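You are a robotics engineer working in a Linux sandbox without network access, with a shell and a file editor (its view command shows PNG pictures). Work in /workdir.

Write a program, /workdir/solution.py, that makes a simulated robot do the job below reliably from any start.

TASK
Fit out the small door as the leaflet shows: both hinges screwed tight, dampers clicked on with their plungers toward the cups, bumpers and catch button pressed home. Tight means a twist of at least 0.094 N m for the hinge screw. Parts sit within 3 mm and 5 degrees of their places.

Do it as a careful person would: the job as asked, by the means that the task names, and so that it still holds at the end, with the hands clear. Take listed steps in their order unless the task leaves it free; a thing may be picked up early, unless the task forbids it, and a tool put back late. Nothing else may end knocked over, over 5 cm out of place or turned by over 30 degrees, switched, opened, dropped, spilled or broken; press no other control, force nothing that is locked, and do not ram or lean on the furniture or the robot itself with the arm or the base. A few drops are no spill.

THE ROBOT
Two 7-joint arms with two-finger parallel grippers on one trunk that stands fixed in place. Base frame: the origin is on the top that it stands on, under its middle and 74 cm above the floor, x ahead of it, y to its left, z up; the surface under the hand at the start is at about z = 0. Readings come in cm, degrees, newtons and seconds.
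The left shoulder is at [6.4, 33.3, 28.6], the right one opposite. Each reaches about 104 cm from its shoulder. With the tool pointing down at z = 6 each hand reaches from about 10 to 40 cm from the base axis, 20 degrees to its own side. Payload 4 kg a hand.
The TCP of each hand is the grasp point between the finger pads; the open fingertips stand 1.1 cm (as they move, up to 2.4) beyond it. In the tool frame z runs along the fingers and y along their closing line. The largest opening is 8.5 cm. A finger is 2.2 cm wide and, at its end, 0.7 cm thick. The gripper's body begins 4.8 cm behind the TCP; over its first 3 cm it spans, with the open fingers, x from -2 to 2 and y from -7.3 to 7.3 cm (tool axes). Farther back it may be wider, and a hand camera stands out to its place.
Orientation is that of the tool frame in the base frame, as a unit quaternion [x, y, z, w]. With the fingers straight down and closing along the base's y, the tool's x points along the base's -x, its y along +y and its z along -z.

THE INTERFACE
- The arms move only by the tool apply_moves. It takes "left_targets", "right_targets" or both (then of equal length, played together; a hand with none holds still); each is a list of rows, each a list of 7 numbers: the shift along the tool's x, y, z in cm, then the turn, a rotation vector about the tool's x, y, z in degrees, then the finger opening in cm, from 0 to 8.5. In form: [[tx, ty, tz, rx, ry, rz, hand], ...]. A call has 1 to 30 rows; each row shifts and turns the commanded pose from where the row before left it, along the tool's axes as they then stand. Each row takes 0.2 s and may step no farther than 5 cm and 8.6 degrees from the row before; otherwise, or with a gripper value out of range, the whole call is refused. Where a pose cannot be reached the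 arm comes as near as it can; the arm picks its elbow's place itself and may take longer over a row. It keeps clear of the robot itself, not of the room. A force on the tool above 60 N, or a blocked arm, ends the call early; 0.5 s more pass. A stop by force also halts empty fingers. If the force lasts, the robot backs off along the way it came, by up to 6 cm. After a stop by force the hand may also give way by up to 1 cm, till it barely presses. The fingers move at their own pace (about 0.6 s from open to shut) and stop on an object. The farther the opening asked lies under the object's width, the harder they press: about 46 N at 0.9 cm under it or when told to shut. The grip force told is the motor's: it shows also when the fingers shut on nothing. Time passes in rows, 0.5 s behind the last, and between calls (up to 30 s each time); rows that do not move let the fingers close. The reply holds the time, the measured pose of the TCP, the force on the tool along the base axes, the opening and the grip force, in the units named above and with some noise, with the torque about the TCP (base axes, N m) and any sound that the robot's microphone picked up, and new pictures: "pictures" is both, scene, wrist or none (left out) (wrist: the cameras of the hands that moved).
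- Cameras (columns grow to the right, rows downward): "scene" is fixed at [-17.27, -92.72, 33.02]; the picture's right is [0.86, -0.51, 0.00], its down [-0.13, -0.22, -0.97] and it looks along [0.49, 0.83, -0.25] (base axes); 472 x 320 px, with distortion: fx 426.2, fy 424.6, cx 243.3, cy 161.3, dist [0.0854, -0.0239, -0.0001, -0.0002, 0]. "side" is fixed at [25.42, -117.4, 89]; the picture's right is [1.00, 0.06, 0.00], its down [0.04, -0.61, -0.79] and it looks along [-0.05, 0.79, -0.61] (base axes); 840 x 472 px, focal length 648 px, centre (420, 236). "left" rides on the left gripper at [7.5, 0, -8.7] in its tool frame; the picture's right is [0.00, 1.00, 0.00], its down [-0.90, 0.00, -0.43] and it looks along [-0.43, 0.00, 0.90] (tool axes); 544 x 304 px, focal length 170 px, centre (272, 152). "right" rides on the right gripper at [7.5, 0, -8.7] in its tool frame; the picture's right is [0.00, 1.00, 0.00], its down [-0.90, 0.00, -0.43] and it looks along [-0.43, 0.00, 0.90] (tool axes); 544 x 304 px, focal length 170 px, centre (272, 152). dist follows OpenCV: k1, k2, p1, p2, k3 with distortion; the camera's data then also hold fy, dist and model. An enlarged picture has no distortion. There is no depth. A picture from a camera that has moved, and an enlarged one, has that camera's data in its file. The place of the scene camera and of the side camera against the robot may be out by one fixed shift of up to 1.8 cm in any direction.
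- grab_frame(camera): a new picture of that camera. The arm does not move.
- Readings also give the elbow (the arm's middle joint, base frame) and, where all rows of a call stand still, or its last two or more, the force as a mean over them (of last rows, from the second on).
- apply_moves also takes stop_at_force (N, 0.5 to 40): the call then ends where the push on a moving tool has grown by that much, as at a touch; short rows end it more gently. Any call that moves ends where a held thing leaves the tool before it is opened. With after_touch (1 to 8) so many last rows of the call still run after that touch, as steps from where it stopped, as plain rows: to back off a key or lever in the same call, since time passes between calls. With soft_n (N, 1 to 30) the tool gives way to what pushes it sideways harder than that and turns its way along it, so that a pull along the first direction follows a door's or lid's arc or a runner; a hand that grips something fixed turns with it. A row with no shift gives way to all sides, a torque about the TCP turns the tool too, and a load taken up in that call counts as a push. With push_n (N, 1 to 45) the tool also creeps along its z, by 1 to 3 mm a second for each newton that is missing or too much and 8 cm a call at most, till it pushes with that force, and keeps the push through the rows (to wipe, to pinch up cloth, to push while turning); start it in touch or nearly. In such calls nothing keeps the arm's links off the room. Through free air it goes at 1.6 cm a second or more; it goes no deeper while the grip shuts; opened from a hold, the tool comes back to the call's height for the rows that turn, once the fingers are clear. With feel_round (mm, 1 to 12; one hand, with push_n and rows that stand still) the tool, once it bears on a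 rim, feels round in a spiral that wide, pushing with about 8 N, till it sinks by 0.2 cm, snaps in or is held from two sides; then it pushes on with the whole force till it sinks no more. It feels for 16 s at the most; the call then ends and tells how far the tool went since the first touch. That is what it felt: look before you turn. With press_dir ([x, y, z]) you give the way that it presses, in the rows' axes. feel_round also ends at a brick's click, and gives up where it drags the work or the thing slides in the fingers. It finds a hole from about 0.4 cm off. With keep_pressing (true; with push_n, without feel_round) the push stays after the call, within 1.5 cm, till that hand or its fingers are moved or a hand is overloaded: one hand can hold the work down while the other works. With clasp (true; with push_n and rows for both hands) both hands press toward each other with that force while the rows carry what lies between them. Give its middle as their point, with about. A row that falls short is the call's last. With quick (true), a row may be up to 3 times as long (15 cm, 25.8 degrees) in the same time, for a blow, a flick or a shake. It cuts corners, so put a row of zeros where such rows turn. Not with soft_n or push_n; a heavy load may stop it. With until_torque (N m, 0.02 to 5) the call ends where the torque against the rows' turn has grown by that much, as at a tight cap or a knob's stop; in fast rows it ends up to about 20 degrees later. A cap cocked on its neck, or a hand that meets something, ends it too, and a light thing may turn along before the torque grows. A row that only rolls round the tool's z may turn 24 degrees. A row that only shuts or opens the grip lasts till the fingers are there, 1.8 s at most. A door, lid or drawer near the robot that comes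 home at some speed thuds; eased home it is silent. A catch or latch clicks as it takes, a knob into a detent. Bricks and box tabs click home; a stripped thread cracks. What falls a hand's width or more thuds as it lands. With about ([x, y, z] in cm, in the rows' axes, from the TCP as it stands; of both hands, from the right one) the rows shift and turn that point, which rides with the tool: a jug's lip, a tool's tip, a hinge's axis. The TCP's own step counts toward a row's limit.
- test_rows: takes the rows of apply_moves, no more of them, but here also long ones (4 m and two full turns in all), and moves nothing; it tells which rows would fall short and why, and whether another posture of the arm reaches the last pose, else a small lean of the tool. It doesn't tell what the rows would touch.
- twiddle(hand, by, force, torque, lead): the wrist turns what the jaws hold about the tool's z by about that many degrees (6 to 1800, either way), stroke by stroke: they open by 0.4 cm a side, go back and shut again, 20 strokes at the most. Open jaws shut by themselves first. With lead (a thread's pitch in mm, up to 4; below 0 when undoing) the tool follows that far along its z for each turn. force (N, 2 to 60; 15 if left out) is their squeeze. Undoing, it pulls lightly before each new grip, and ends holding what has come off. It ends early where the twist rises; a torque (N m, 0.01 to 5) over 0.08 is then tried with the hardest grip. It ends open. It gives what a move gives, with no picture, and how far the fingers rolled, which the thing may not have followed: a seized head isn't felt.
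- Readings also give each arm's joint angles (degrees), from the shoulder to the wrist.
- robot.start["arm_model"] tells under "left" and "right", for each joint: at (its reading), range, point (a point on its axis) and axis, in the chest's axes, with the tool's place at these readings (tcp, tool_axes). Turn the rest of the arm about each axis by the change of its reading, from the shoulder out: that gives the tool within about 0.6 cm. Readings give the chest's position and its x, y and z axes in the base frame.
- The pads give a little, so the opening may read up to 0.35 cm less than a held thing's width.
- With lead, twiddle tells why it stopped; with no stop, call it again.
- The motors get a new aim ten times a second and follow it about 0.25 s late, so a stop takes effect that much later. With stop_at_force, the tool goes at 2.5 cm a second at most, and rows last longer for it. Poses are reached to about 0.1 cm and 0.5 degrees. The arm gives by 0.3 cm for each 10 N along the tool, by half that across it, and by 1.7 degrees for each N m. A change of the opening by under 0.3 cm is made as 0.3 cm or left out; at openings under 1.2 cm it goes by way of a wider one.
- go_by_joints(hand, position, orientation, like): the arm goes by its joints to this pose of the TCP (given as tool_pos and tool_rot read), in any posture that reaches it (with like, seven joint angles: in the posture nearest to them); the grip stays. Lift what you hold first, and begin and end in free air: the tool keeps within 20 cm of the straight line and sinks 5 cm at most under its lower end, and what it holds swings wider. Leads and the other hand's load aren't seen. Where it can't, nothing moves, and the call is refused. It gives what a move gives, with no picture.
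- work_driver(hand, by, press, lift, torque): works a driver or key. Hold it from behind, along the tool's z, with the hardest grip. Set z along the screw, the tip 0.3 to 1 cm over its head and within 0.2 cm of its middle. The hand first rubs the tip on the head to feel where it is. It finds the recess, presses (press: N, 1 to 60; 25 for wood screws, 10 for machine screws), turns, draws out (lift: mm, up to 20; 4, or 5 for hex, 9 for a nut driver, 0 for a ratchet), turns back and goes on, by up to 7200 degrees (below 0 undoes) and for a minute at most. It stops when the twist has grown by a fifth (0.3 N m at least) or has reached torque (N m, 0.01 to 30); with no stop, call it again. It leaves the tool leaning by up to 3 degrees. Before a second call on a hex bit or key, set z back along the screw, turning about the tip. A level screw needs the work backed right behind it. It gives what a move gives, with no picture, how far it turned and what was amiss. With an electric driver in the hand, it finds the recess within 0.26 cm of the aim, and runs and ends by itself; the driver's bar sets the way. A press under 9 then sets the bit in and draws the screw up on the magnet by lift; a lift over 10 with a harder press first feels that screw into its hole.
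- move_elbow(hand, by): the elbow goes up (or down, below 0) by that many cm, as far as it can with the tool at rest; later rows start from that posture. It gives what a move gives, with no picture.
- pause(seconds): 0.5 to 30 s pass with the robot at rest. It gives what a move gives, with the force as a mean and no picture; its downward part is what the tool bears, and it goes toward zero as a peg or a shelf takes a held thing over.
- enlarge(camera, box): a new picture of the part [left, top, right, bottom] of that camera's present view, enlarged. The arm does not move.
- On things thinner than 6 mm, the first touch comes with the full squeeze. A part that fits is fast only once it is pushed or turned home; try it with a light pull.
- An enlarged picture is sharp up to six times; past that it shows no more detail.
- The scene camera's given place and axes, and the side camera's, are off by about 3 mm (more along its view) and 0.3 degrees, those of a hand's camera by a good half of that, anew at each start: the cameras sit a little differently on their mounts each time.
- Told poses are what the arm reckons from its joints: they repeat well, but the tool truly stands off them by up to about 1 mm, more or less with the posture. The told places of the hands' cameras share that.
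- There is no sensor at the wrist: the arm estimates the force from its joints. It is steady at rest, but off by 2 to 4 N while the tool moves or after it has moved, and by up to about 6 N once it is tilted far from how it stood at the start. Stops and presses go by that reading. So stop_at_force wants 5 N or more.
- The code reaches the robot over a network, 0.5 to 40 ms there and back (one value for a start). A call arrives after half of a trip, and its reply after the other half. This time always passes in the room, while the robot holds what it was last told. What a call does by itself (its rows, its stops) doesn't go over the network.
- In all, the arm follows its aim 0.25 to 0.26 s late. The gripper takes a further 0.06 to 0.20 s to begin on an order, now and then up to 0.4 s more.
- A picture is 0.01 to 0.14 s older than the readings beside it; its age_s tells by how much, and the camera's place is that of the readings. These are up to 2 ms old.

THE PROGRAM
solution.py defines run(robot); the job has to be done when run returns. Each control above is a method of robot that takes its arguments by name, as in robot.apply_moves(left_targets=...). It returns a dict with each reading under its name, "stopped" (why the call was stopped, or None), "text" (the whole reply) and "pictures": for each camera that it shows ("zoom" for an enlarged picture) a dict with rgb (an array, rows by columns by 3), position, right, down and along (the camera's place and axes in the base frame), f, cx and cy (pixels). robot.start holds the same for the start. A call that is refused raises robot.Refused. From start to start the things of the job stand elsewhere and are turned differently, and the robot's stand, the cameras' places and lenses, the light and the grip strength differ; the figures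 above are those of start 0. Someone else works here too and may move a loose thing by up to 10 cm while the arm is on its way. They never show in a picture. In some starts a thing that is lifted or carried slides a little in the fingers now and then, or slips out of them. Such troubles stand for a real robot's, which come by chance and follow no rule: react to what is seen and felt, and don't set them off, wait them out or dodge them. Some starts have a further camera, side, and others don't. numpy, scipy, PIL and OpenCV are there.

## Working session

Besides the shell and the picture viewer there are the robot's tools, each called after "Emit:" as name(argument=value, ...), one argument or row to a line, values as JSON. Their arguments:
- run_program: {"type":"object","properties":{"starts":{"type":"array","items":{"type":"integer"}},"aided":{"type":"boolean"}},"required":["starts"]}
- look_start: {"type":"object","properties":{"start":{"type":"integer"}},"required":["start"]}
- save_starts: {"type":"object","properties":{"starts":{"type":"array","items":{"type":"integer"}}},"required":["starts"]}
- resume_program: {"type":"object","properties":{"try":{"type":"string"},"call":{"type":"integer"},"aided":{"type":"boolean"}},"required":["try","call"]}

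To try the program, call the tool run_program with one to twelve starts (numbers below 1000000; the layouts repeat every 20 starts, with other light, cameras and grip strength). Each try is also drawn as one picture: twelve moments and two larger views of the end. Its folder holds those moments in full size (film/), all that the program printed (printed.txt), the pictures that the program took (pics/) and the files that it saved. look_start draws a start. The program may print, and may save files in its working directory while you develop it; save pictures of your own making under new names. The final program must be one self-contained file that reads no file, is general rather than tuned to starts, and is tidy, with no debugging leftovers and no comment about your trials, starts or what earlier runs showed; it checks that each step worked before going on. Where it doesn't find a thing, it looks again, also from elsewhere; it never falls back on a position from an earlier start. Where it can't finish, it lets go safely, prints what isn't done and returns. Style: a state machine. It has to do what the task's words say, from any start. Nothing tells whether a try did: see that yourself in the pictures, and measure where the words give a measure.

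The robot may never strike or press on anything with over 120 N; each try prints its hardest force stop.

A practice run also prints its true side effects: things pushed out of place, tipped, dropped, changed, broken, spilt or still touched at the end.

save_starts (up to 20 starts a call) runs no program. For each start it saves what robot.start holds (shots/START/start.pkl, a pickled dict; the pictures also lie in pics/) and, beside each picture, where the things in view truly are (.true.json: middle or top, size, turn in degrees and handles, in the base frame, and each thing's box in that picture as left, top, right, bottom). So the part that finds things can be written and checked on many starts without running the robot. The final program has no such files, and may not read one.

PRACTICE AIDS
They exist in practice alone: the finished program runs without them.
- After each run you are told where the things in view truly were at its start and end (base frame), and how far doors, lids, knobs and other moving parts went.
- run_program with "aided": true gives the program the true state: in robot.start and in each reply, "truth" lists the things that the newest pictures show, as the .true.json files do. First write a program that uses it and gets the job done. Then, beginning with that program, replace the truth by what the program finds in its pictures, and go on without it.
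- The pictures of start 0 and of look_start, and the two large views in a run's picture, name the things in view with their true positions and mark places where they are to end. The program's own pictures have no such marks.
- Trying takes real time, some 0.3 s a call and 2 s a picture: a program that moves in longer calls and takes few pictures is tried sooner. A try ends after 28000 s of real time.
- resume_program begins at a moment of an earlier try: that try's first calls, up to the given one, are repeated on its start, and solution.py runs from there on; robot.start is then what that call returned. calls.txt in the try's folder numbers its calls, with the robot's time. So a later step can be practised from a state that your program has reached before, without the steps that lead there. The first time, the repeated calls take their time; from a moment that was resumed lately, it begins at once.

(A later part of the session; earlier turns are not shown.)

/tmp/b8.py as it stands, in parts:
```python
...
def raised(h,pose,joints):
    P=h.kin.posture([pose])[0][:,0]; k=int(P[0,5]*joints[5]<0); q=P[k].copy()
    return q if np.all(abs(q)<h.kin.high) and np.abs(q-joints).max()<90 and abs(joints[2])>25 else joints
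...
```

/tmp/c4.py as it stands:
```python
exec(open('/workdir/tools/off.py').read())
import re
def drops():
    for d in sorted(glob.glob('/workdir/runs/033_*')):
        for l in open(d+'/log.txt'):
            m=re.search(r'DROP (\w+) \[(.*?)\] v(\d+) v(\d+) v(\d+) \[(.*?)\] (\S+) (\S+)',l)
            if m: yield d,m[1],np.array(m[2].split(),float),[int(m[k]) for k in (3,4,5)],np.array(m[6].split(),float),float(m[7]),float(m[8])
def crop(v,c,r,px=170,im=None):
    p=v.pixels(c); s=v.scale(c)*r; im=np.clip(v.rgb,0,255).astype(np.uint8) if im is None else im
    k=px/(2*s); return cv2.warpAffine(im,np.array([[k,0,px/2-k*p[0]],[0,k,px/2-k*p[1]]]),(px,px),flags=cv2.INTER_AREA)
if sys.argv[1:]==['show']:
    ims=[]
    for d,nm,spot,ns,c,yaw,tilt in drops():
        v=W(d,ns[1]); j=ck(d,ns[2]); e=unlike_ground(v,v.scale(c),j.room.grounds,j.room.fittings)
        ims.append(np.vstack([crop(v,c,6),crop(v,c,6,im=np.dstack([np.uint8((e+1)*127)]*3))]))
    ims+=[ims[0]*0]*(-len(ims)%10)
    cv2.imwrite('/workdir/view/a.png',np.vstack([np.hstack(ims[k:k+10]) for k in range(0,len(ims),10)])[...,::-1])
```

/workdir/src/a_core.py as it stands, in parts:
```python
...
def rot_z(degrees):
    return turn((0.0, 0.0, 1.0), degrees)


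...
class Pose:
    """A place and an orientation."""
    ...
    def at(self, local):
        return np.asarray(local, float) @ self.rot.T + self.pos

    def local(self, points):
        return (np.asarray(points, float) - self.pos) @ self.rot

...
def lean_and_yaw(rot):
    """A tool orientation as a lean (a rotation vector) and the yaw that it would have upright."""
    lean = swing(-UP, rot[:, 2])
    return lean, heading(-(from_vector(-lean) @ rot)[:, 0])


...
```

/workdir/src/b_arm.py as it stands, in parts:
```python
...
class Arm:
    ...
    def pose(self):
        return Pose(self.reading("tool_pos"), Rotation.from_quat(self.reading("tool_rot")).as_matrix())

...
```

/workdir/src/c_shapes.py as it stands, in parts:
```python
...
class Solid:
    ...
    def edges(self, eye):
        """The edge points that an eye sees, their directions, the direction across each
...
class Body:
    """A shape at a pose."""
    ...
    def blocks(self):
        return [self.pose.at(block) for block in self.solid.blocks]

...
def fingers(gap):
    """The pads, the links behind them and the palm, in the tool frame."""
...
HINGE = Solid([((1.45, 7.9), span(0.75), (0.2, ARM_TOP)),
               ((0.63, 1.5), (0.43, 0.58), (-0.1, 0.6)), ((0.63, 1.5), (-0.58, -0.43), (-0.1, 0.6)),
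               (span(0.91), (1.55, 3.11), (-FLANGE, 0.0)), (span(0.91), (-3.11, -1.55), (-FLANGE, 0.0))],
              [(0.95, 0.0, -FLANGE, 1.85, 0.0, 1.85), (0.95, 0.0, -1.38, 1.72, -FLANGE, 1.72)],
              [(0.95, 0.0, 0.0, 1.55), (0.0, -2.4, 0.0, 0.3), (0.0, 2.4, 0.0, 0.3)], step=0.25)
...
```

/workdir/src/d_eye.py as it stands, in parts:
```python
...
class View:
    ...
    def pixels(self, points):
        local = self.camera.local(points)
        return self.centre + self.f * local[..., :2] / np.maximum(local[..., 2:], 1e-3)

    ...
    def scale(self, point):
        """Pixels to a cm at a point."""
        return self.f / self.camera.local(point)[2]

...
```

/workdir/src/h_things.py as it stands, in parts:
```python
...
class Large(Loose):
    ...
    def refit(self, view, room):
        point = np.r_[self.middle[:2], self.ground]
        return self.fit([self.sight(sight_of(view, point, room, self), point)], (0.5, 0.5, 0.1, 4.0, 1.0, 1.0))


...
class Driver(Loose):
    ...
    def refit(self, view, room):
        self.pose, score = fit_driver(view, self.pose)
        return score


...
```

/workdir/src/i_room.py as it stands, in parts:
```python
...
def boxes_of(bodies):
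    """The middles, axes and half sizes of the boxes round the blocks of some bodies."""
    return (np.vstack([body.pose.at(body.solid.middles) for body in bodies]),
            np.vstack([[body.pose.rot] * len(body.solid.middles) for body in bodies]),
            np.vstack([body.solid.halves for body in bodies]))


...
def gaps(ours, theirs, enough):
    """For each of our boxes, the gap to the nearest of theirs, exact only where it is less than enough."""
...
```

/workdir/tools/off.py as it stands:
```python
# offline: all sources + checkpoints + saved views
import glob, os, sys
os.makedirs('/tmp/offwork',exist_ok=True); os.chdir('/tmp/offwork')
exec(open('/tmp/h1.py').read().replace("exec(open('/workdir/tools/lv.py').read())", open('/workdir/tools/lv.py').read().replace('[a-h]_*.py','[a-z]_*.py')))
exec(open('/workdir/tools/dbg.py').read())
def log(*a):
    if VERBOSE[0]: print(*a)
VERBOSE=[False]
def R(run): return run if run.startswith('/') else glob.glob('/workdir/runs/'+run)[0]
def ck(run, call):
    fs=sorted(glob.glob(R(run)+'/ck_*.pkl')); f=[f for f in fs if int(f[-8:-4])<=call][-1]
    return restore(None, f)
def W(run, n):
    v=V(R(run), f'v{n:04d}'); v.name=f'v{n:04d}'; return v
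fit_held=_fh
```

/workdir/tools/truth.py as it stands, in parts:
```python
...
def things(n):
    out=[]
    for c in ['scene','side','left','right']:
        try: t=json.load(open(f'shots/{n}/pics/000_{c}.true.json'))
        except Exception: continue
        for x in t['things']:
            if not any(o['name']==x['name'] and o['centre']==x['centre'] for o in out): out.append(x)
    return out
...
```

```bash
cd /workdir; W=220 tools/lg 031_start17 278 404; W=220 tools/lg 031_start17 560 625;  W=220 tools/lg 031_start17 745 800; ls runs/031_start17 | grep "^v0[237]" | grep png | tr '\n' ' '
```

```text
[278 367s] = identify ((v0274 v0278) [ 27.26 -29.74 0. ] .) -> bumper90@[ 27.28 -30.36 0.6 ]y96.7t90.0
[278 367s] STATE PICK screw 1
[278 367s] > pick (right screw0@[ 23.26 -41.39 2.87]y0.0t0.0 Fw0.9c0.3) lean [ 3. 9. -0.] yaw 160 spare [1.12]
[283 377s] = refit (screw0@[ 23.26 -41.39 2.87]y0.0t0.0 v0283 .) -> 0.92
[289 383s] feel right [ 24.03 -41.61 4.91] -> None | (6,2,-2;-1) (-0,-6,-2;-1) (-4,4,-1;-2) (-4,5,-4;-1)
[291 384s] grip right 0.87 [ 0.1 0. -1.2]
[292 386s] lifted gap 0.87
[292 386s] STATE FIT screw 1
[299 392s] = fit_seated_hinge (v0299 [23.65 -0.53 2.15]y176.7t0.0) -> ([23.64 -0.52 2.15]y176.6t0.0 0.31)
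[309 400s] feel right [26.3 2.23 5.36] -> 0.05 | (6,1,4;1) (-0,-0,4;0) (1,-3,10;2) (1,-2,25;5) (1,-2,-2;0)
[312 401s] = held (v0299 v0311) shift [-0.04 -0.02 0.05] turn [-2.34 0.91 -0.01] score 0.13
[320 408s] feel right [24.53 2.31 5.39] -> None | (2,5,3;-0) (1,-2,2;-1) (-4,-2,3;-1) (2,-5,5;-1) (3,-5,16;2)
[324 412s] = fit_standing (. [23.78 1.88 3.35]y176.6t0.0 v0324) -> ([23.69 1.55 3.35]y176.5t0.0 -0.04)
[324 412s] TROUBLE the screw does not stand in its hole
[324 412s] STATE SEEK screw 1
[340 431s] = identify ((v0336 v0340) [22.39 -3.51 1.9 ] .) -> None
[354 470s] = identify ((v0347 v0354) [4.95 0.1 0. ] .) -> None
[362 476s] = identify ((v0358 v0362) [17.1 0.82 0. ] .) -> None
[370 485s] = identify ((v0366 v0370) [24.25 3.03 1.9 ] .) -> screw80@[24.37 3.26 2.4 ]y-129.7t80.0
[383 519s] = identify ((v0375 v0383) [-0.7 4.94 0. ] .) -> screw80@[0.57 4.92 0.5 ]y-173.9t80.0
[383 519s] STATE PICK screw 1
[383 519s] > pick (right screw0@[ 23.31 -37.37 2.87]y0.0t0.0 Fw0.9c0.1) lean [-13. 15. 0.] yaw -140 spare [2.]
[391 544s] = refit (screw0@[ 23.31 -37.37 2.87]y0.0t0.0 v0391 .) -> 0.86
[400 552s] feel right [ 23.82 -36.87 4.89] -> -0.05 | (-5,1,-4;-1) (-4,2,-1;-1) (-5,2,12;2) (-5,2,25;5) (-4,3,-2;-1)
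[402 553s] grip right 0.87 [-1.1 -1.1 -1.1]
[403 554s] lifted gap 0.87
[403 554s] STATE FIT screw 1
[568 711s] = identify ((v0564 v0568) [30.35 -2.54 1.9 ] .) -> screw80@[30.19 -2.53 2.4 ]y-135.8t80.0
[568 711s] STATE PICK screw 3
[568 711s] > pick (right screw80@[30.19 -2.53 2.4 ]y-135.8t80.0 Pw0.5c-0.1) lean [ 0. 0. -0.] yaw -136 spare [1.83]
[577 732s] = refit (screw80@[30.19 -2.53 2.4 ]y-135.8t80.0 v0577 .) -> 0.46
[586 739s] feel right [29. -3.96 4.32] -> -0.00 | (1,2,4;-1) (1,4,6;-1) (3,7,16;2) (3,7,30;7) (1,4,-1;-0)
[588 742s] stopped apply_moves stopped in row 1 (right hand): the held thing left the tool; the commanded pose is now the measured one
[588 742s] HELD right [29. -3.96 4.38] -> [29. -3.96 4.38] at [29.04 -3.9 4.76] [0.39 0.23] stopped in row 1 (right hand): the held thing left the tool; the commanded pose is now the measured one [ 42.1 34.1 -12.9 120. 1
[588 742s] grip right 0.0 [-1.4 -0.7 0.2]
[589 743s] TROUBLE the screw did not come between the fingers
[589 743s] STATE SEEK screw 3
[605 760s] = identify ((v0601 v0605) [20.65 -2.25 1.9 ] .) -> None
[613 766s] = identify ((v0609 v0613) [29.35 -2.25 1.9 ] .) -> screw80@[29.52 -1.9 2.4 ]y-113.0t80.0
[621 774s] = identify ((v0617 v0621) [40.74 2.69 1.9 ] .) -> None
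[621 774s] STATE PICK screw 3
[621 774s] > pick (right screw80@[29.52 -1.9 2.4 ]y-113.0t80.0 Pw0.5c-0.1) lean [-0. -0. 0.] yaw -113 spare [1.83]
[745 899s] = fit_standing (. [ 22.88 -15.26 3.35]y176.9t0.0 v0745) -> ([ 22.67 -15.2 3.35]y177.0t0.0 0.26)
[745 899s] STATE PICK screw 4
[745 899s] > pick (right screw80@[ 16.22 -34.09 0.5 ]y-37.7t80.0 Mw0.9c2.6) lean [ 8. 29. -0.] yaw 165 spare [0.44]
[753 917s] = refit (screw80@[ 16.22 -34.09 0.5 ]y-37.7t80.0 v0753 .) -> 0.81
[762 924s] feel right [ 17.21 -34.39 2.69] -> -0.04 | (7,2,4;-3) (9,4,7;-3) (9,1,13;2) (8,0,26;4) (1,9,-3;-3)
[764 926s] grip right 0.0 [-1.7 -0.5 3.8]
[765 928s] TROUBLE the screw did not come between the fingers
[765 928s] STATE SEEK screw 4
[782 959s] = identify ((v0775 v0782) [ 28.24 -44.57 2.2 ] .) -> catch button0@[ 28.52 -44.38 2.65]y0.0t0.0
[795 1000s] = identify ((v0786 v0795) [ 16.4 -34.32 0. ] .) -> screw80@[ 15.82 -34.18 0.5 ]y-8.9t80.0
[795 1000s] STATE PICK screw 4
[795 1000s] > pick (left screw80@[ 15.82 -34.18 0.5 ]y-8.9t80.0 Mw0.9c0.0) lean [ 2. 10. -0.] yaw 171 spare [1.6]
v0201.png v0209.png v0213.png v0217.png v0221.png v0228.png v0232.png v0240.png v0244.png v0251.png v0255.png v0259.png v0263.png v0270.png v0274.png v0278.png v0283.png v0299.png v0311.png v0324.png v0332.png v0336.png v0340.png v0347.png v0354.png v0358.png v0362.png v0366.png v0370.png v0375.png v0383.png v0391.png v0745.png v0753.png v0770.png v0775.png v0782.png v0786.png v0795.png 
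```

```bash
cd /workdir; cat > /tmp/d1.py <<'EOF'
exec(open('/tmp/c4.py').read().split("if sys.argv")[0])
ims=[]
for n,c,r in ((299,(23.8,1.9,3),3.5),(311,(26.3,2.2,3),2),(324,(23.8,1.9,2.5),2.5),(375,(0.5,4.9,0.5),4),(383,(0.5,4.9,0.5),4),(577,(30.2,-2.5,2.4),2),(753,(16.2,-34.1,0.5),2.5),(786,(16.2,-34.1,0.5),2.5)):
    v=W('031_start17',n); ims.append(crop(v,np.array(c,float),r,300))
cv2.imwrite('/workdir/view/a.png',np.vstack([np.hstack(ims[:4]),np.hstack(ims[4:])])[...,::-1])
EOF
python3 /tmp/d1.py
```

```text
(no output)
```

View /workdir/view/a.png

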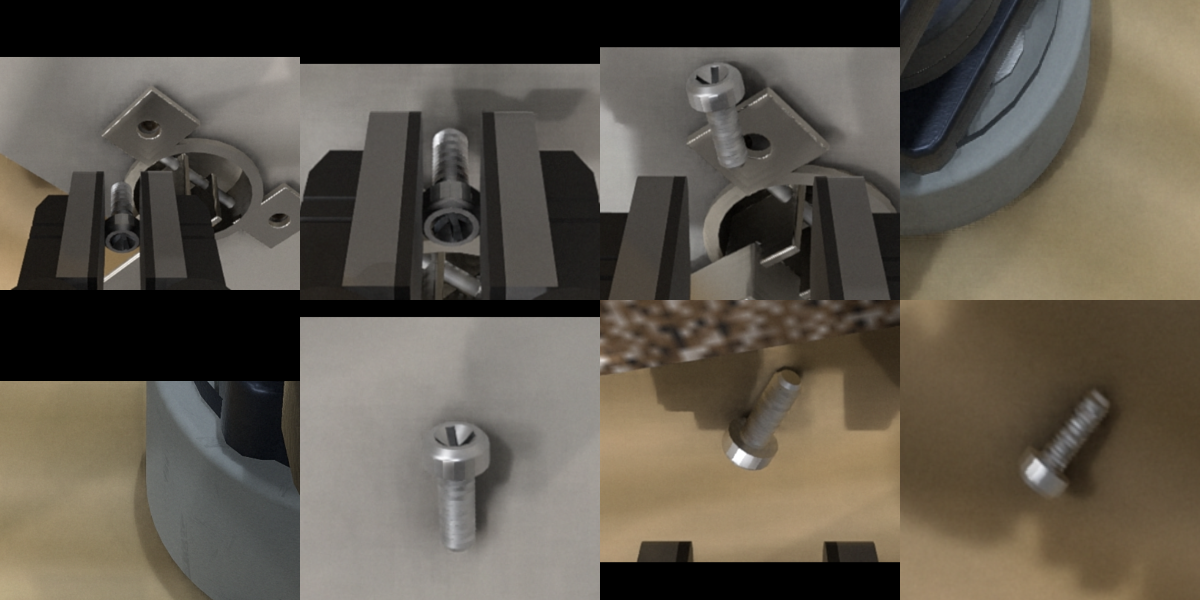

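```bash
cd /workdir; W=220 tools/lg 031_start17 404 448; cat > /tmp/d1.py <<'EOF'
exec(open('/tmp/c4.py').read().split("if sys.argv")[0])
import inspect as I
print(I.signature(draw))
j=ck('031_start17',568); p=[t for t in j.room.loose if abs(t.pose.pos[0]-30.19)<0.1][0]
v=W('031_start17',577); print(p.pose.pos,p.pose.yaw); s=p.refit(v,j.room); print(p.pose.pos,p.pose.yaw,s)
def ov(v,solid,pose,c,r):
    im=crop(v,c,r,400); pts=pose.at(solid.edges(pose.local(v.camera.pos))[0]); px=(v.pixels(pts)-v.pixels(c))*400/(2*v.scale(c)*r)+200
    for q in px: cv2.circle(im,(int(q[0]),int(q[1])),1,(255,0,0),-1)
    return im
ims=[ov(v,p.solid,p.pose,p.pose.pos,2)]
j=ck('031_start17',324); h=j.things['fitted hinge 1']; print(h.pose.pos,h.pose.yaw)
for n in (299,324):
    ims.append(ov(W('031_start17',n),HINGE,h.pose,h.pose.at((0,-1.2,0)),3.5))
cv2.imwrite('/workdir/view/a.png',np.hstack(ims)[...,::-1])
EOF
python3 /tmp/d1.py
```

```text
[409 565s] = fit_seated_hinge (v0409 [23.64 -0.52 2.15]y176.6t0.0) -> ([23.92 -0.77 2.15]y172.0t0.0 0.12)
[414 567s] = fit_seated_hinge (v0414 [23.64 -0.52 2.15]y176.6t0.0) -> ([23.08 -0.68 2.15]y171.5t0.0 0.27)
[424 574s] feel right [24.85 0.97 5.38] -> -0.02 | (1,2,-4;-0) (-1,1,-1;-0) (1,2,3;4) (1,2,18;6) (-1,2,-2;2)
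[427 576s] = held (v0414 v0426) shift [ 0.09 -0.02 -0.06] turn [-0.25 2.33 -0. ] score 0.12
[434 581s] feel right [22.95 1.11 5.33] -> 0.20 | (-2,3,-2;-0) (0,1,-3;-0) (0,1,6;1) (-4,-3,13;6) (-6,-4,1;1)
[444 589s] feel right [23.06 1.15 5.33] -> -0.05 | (-1,-1,-4;-1) (1,-2,-5;-0) (-7,-2,3;2) (-7,-2,15;5) (-7,-2,-1;-0)
[448 592s] = fit_standing (. [23.44 1.69 3.35]y171.5t0.0 v0448) -> ([23.48 1.59 3.35]y171.5t0.0 0.20)
[448 592s] STATE PICK screw 2
[448 592s] > pick (right screw80@[ 23.72 -50.92 0.5 ]y-94.6t80.0 Pw0.5c-0.1) lean [ 0. 0. -0.] yaw -95 spare [2.]
(view, bodies, around=None, size=None, scale=3, base=None)
[30.19 -2.53  2.4 ] -135.8318879934671
[30.31 -2.71  2.4 ] -136.57257542936546 0.4635758199137776
[23.64 -0.52  2.15] 176.56490091526754
```

View /workdir/view/a.png

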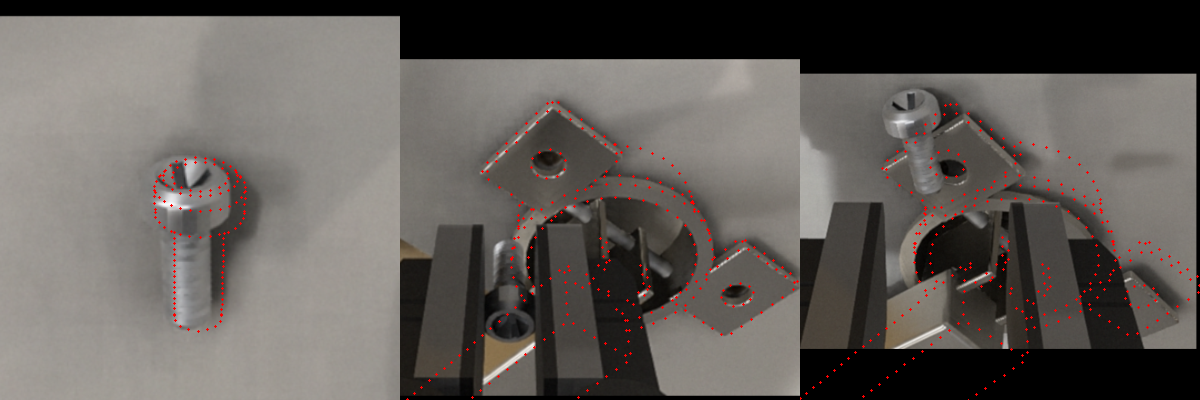

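```bash
cd /workdir; cat > /tmp/d1.py <<'EOF'
exec(open('/tmp/c4.py').read().split("if sys.argv")[0])
j=ck('031_start17',324); h=j.things['fitted hinge 1']
v=W('031_start17',324); T=v.tool.raised(-2.0); print(T.pos, lean_and_yaw(T.rot), v.gap)
for g in (0.9,1.8):
    ours=boxes_of([Body(fingers(g),T)])
    print(g, gaps(ours,boxes_of([h]),4.0))
print('tool y in hinge', h.pose.rot.T@T.rot[:,1], 'tcp', h.pose.local(T.pos))
for k in (0,1,2,3): print(h.pose.local(T.at(fingers(1.8).blocks[k])).round(2).tolist())
def ov(v,solid,pose,c,r):
    im=crop(v,c,r,600); pts=pose.at(solid.edges(pose.local(v.camera.pos))[0]); px=(v.pixels(pts)-v.pixels(c))*600/(2*v.scale(c)*r)+300
    for q in px: cv2.circle(im,(int(q[0]),int(q[1])),1,(255,0,0),-1)
    return im
j=ck('031_start17',201); h=j.things['fitted hinge 2']
ims=[ov(W('031_start17',201),HINGE,h.pose,h.pose.at((2,0,0)),4.5)]
ims.append(np.clip(cv2.resize(v.rgb,None,fx=600/v.rgb.shape[0],fy=600/v.rgb.shape[0]),0,255).astype(np.uint8)[:,150:850])
cv2.imwrite('/workdir/view/a.png',np.hstack(ims)[...,::-1])
EOF
python3 /tmp/d1.py
```

```text
[24.61  2.23  5.21] (array([-4.97, 10.29,  0.  ]), -143.14146233732725) 1.77
0.9 [0.64 0.61 1.35 1.24 3.43 3.4  4.   4.   4.  ]
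1.8 [0.76 0.68 1.47 1.31 3.56 3.46 4.   4.   4.  ]
tool y in hinge [-0.64  0.76 -0.04] tcp [-0.8  -2.8   3.06]
[[0.35, -2.92, 4.69], [1.01, -2.55, 0.97], [0.83, -3.5, 4.72], [1.49, -3.13, 0.99], [-1.29, -4.32, 4.26], [-0.63, -3.96, 0.54], [-0.81, -4.9, 4.29], [-0.15, -4.53, 0.57]]
[[-0.81, -1.55, 4.62], [-0.15, -1.18, 0.9], [-1.29, -0.97, 4.59], [-0.63, -0.61, 0.87], [-2.45, -2.95, 4.19], [-1.79, -2.58, 0.47], [-2.93, -2.37, 4.17], [-2.27, -2.01, 0.44]]
[[0.54, -3.67, 4.85], [1.14, -3.33, 1.47], [1.06, -4.28, 4.89], [1.66, -3.95, 1.5], [-0.65, -4.69, 4.54], [-0.05, -4.35, 1.16], [-0.13, -5.3, 4.57], [0.46, -4.97, 1.19]]
[[-1.51, -1.22, 4.73], [-0.92, -0.89, 1.35], [-2.03, -0.61, 4.7], [-1.43, -0.28, 1.32], [-2.71, -2.24, 4.42], [-2.11, -1.91, 1.04], [-3.22, -1.63, 4.39], [-2.63, -1.3, 1.01]]
```

View /workdir/view/a.png

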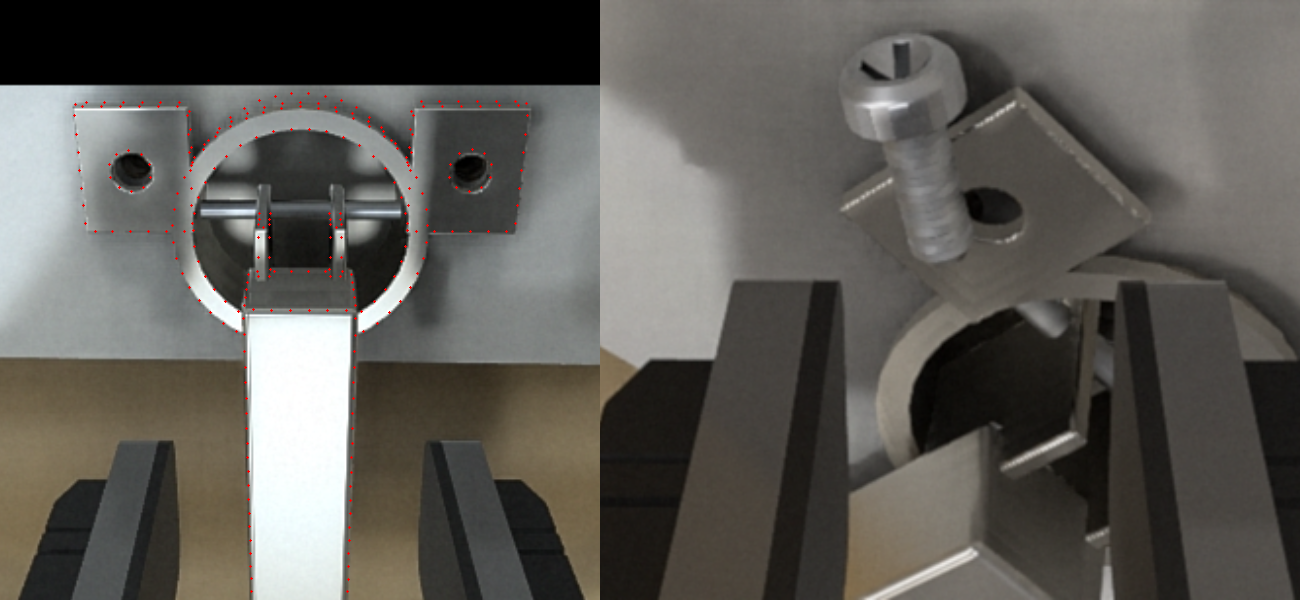

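```bash
cd /workdir; cat > /tmp/d1.py <<'EOF'
exec(open('/tmp/c4.py').read().split("if sys.argv")[0])
j=ck('031_start17',324); h=j.things['fitted hinge 1']
ims=[]
for n in (299,311,324):
    v=W('031_start17',n); print(v.tool.pos, lean_and_yaw(v.tool.rot), v.gap)
    im=np.clip(v.rgb,0,255).astype(np.uint8).copy(); k=500/im.shape[0]; im=cv2.resize(im,None,fx=k,fy=k)
    for q in v.pixels(h.pose.at(HINGE.edges(h.pose.local(v.camera.pos))[0]))*k: cv2.circle(im,(int(q[0]),int(q[1])),1,(255,0,0),-1)
    ims.append(im[:,200:700])
cv2.imwrite('/workdir/view/a.png',np.hstack(ims)[...,::-1])
EOF
python3 /tmp/d1.py; sed -n 298,326p runs/031_start17/calls.txt | cut -c1-200
```

```text
[23.21  2.24  6.62] (array([-6.09,  7.97,  0.  ]), -143.36891465503072) 0.87
[26.34  2.18  5.41] (array([-6.1 ,  7.95,  0.  ]), -143.33411613192243) 0.87
[24.61  2.23  7.21] (array([-4.97, 10.29,  0.  ]), -143.14146233732725) 1.77
298 392.5 s pause
299 392.6 s enlarge
300 392.6 s test_rows
301 393.4 s apply_moves
302 394.3 s apply_moves
303 395.0 s apply_moves
304 395.7 s apply_moves
305 396.4 s apply_moves
306 397.3 s apply_moves
307 398.0 s apply_moves
308 398.7 s apply_moves
309 399.5 s apply_moves
310 400.5 s pause
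311 400.5 s enlarge
312 401.4 s apply_moves
313 402.8 s apply_moves
314 403.5 s apply_moves
315 404.2 s apply_moves
316 404.9 s apply_moves
317 405.7 s apply_moves
318 406.4 s apply_moves
319 407.1 s apply_moves
320 407.8 s apply_moves
321 409.1 s apply_moves
322 410.4 s apply_moves
323 411.5 s pause
324 411.5 s enlarge
325 411.6 s test_rows
326 416.1 s apply_moves
```

View /workdir/view/a.png

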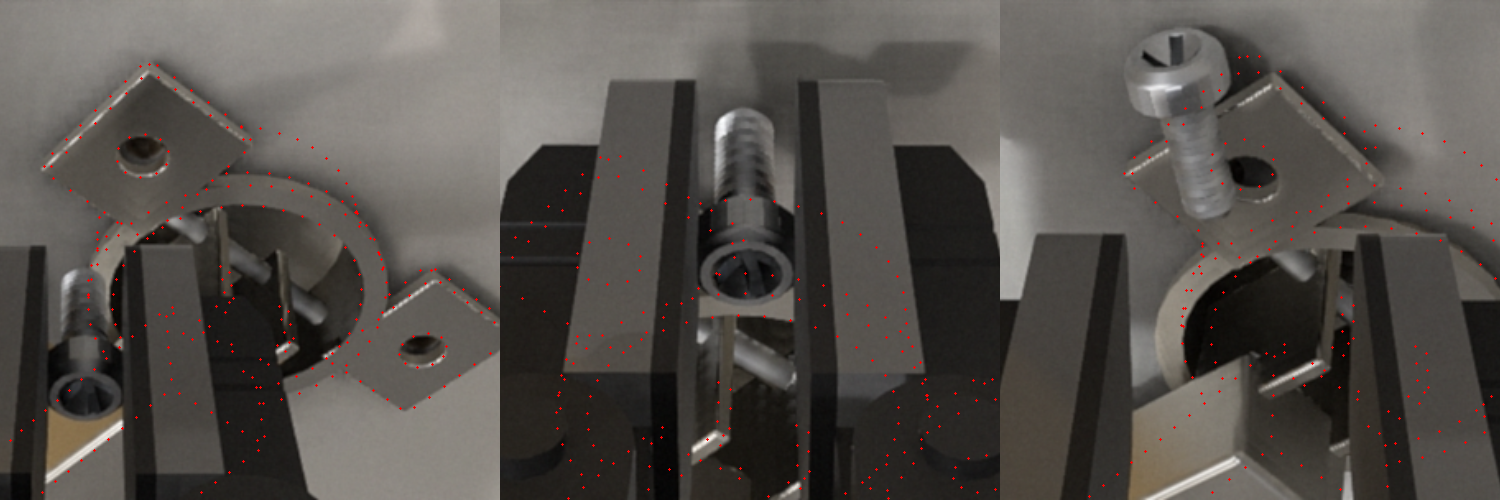

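```bash
cd /workdir; W=170 tools/lg 031_start17 | grep "fit_seated\|fit_standing" | cut -c1-170; grep -n "def fit_seated_hinge" -A14 src/g_find.py; cat runs/031_start17/printed.txt | tail -5; ls runs/031_start17 | grep -v "^v0\|^v1\|^ck_\|^held"
```

```text
[133 185s] = fit_seated_hinge (v0133 [23.64 -0.55 2.15]y176.8t0.0 ()) -> ([23.65 -0.54 2.15]y176.7t0.0 0.36)
[201 244s] = fit_seated_hinge (v0201 [ 22.7 -17.52 2.15]y176.8t0.0 ()) -> ([ 22.65 -17.46 2.15]y177.3t0.0 0.31)
[299 392s] = fit_seated_hinge (v0299 [23.65 -0.53 2.15]y176.7t0.0) -> ([23.64 -0.52 2.15]y176.6t0.0 0.31)
[324 412s] = fit_standing (. [23.78 1.88 3.35]y176.6t0.0 v0324) -> ([23.69 1.55 3.35]y176.5t0.0 -0.04)
[409 565s] = fit_seated_hinge (v0409 [23.64 -0.52 2.15]y176.6t0.0) -> ([23.92 -0.77 2.15]y172.0t0.0 0.12)
[414 567s] = fit_seated_hinge (v0414 [23.64 -0.52 2.15]y176.6t0.0) -> ([23.08 -0.68 2.15]y171.5t0.0 0.27)
[448 592s] = fit_standing (. [23.44 1.69 3.35]y171.5t0.0 v0448) -> ([23.48 1.59 3.35]y171.5t0.0 0.20)
[495 652s] = fit_seated_hinge (v0495 [23.08 -0.68 2.15]y171.5t0.0) -> ([23.31 -0.83 2.15]y172.6t0.0 0.19)
[499 654s] = fit_seated_hinge (v0499 [23.08 -0.68 2.15]y171.5t0.0) -> ([23.75 -0.15 2.15]y175.0t0.0 0.10)
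[508 661s] = fit_seated_hinge (v0508 [23.4 -0.63 2.15]y172.1t0.0) -> ([23.34 -0.72 2.15]y178.0t0.0 0.43)
[534 680s] = fit_standing (. [23.25 -3.11 3.35]y178.0t0.0 v0534) -> ([23.23 -3.11 3.35]y178.0t0.0 0.32)
[670 843s] = fit_seated_hinge (v0670 [ 22.52 -17.66 2.15]y178.0t0.0) -> ([ 22.85 -17.65 2.15]y177.8t0.0 0.15)
[673 845s] = fit_seated_hinge (v0673 [ 22.52 -17.66 2.15]y178.0t0.0) -> ([ 22.7 -17.64 2.15]y176.6t0.0 0.26)
[683 853s] = fit_seated_hinge (v0683 [ 22.58 -17.59 2.15]y178.0t0.0) -> ([ 22.75 -17.65 2.15]y176.9t0.0 0.30)
[745 899s] = fit_standing (. [ 22.88 -15.26 3.35]y176.9t0.0 v0745) -> ([ 22.67 -15.2 3.35]y177.0t0.0 0.26)
[883 1107s] = fit_seated_hinge (v0883 [ 22.75 -17.65 2.15]y176.9t0.0) -> ([ 22.53 -17.62 2.15]y178.1t0.0 0.40)
[908 1127s] = fit_standing (. [ 22.45 -20.02 3.35]y178.1t0.0 v0908) -> ([ 22.41 -20.03 3.35]y178.1t0.0 0.31)
[937 1166s] = fit_seated_hinge (v0937 [23.35 -0.68 2.15]y178.0t0.0) -> ([23.26 -0.71 2.15]y176.2t0.0 0.43)
[937 1166s] = fit_standing (. [23.41 1.68 3.35]y176.2t0.0 v0937) -> ([23.44 1.69 3.35]y176.1t0.0 0.23)
[959 1200s] = fit_seated_hinge (v0959 [23.26 -0.71 2.15]y176.2t0.0) -> ([23.32 -0.71 2.15]y177.3t0.0 0.28)
[959 1200s] = fit_standing (. [23.2 -3.1 3.35]y177.3t0.0 v0959) -> ([23.22 -3.11 3.35]y177.3t0.0 0.21)
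[981 1239s] = fit_seated_hinge (v0981 [ 22.5 -17.65 2.15]y178.1t0.0) -> ([ 22.5 -17.65 2.15]y176.8t0.0 0.44)
[981 1239s] = fit_standing (. [ 22.63 -15.25 3.35]y176.8t0.0 v0981) -> ([ 22.67 -15.31 3.35]y176.8t0.0 0.20)
[1003 1275s] = fit_seated_hinge (v1003 [ 22.5 -17.65 2.15]y176.8t0.0) -> ([ 22.54 -17.69 2.15]y177.5t0.0 0.41)
[1003 1275s] = fit_standing (. [ 22.43 -20.09 3.35]y177.5t0.0 v1003) -> ([ 22.45 -20.04 3.35]y177.5t0.0 0.23)
[1098 1379s] = fit_seated_hinge (v1098 [23.35 -0.75 2.15]y177.3t0.0) -> ([23.26 -0.78 2.15]y177.2t0.0 0.37)
[1141 1426s] = fit_seated_hinge (v1141 [23.26 -0.78 2.15]y177.2t0.0) -> ([23.3 -0.71 2.15]y177.6t0.0 0.38)
[1153 1432s] = fit_seated_hinge (v1153 [23.3 -0.71 2.15]y177.6t0.0) -> ([22.55 -0.94 2.15]y178.1t0.0 0.07)
[1158 1435s] = fit_seated_hinge (v1158 [23.3 -0.71 2.15]y177.6t0.0) -> ([23.77 -1.07 2.15]y177.1t0.0 0.05)
[1168 1442s] = fit_seated_hinge (v1168 [21.47 -0.72 2.15]y-179.8t0.0) -> ([21.38 -0.74 2.15]y-179.3t0.0 0.31)
116:def fit_seated_hinge(view, seat, known):
117-    """The seat of a hinge in the door. Until it is screwed down, its arm sags a little."""
118-    def place(x):
119-        return slide(seat)(x) @ Pose((0.9, 0.0, 0.0), rot_y(1.5 + x[3])) @ Pose((-0.9, 0.0, 0.0))
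120-
121-    sights = [Sight(view, None, [*known, Body(DOOR, seat.raised(-FLANGE - 0.03))])]
122-    pose, _ = fit(HINGE, place, (0.6, 0.6, 4.0, 2.0), sights)
123-    return Pose(np.r_[pose.pos[:2], seat.pos[2]], rot_z(pose.yaw)), clarity(HINGE, pose, sights)
124-
125-
126-def fit_door(view, guess, known):
127-    """The door's pose from its outline, or None."""
128-    evidence = colourless(view, view.scale(guess.pos))
129-    poses = [guess.nudged(turned=(0.0, 0.0, yaw)) for yaw in range(-40, 41, 2)]
130-    score, pose = search(view, evidence, DOOR, poses, 32.0, 0.3, 1.5, known)[0]
pick: the screw did not come between the fingers
fit: the right hand met something
fit: the left hand met something
fit: the damper does not sit in the hand as it should
Not done: damper 1, damper 2, bumper 1, bumper 2, catch button 1
calls.txt
ck.txt
film
film.png
log.txt
pics
printed.txt
solution.py
```

```bash
cd /workdir; cat > /tmp/d1.py <<'EOF'
exec(open('/tmp/c4.py').read().split("if sys.argv")[0])
j=ck('031_start17',324); h=j.things['fitted hinge 1']; new=Pose((23.3,-0.71,2.15),rot_z(177.3))
ims=[]
for n,c in ((311,(22.8,-0.5,2.3)),(324,(23.3,0.8,2.3))):
    v=W('031_start17',n); c=np.array(c); r=2.0 if n==311 else 3
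    im=crop(v,c,r,650)
    for pose,col in ((h.pose,(255,0,0)),(new,(0,255,0))):
        for q in (v.pixels(pose.at(HINGE.edges(pose.local(v.camera.pos))[0]))-v.pixels(c))*650/(2*v.scale(c)*r)+325: cv2.circle(im,(int(q[0]),int(q[1])),2,col,-1)
    ims.append(im)
cv2.imwrite('/workdir/view/a.png',np.hstack(ims)[...,::-1])
EOF
python3 /tmp/d1.py
```

```text
(no output)
```

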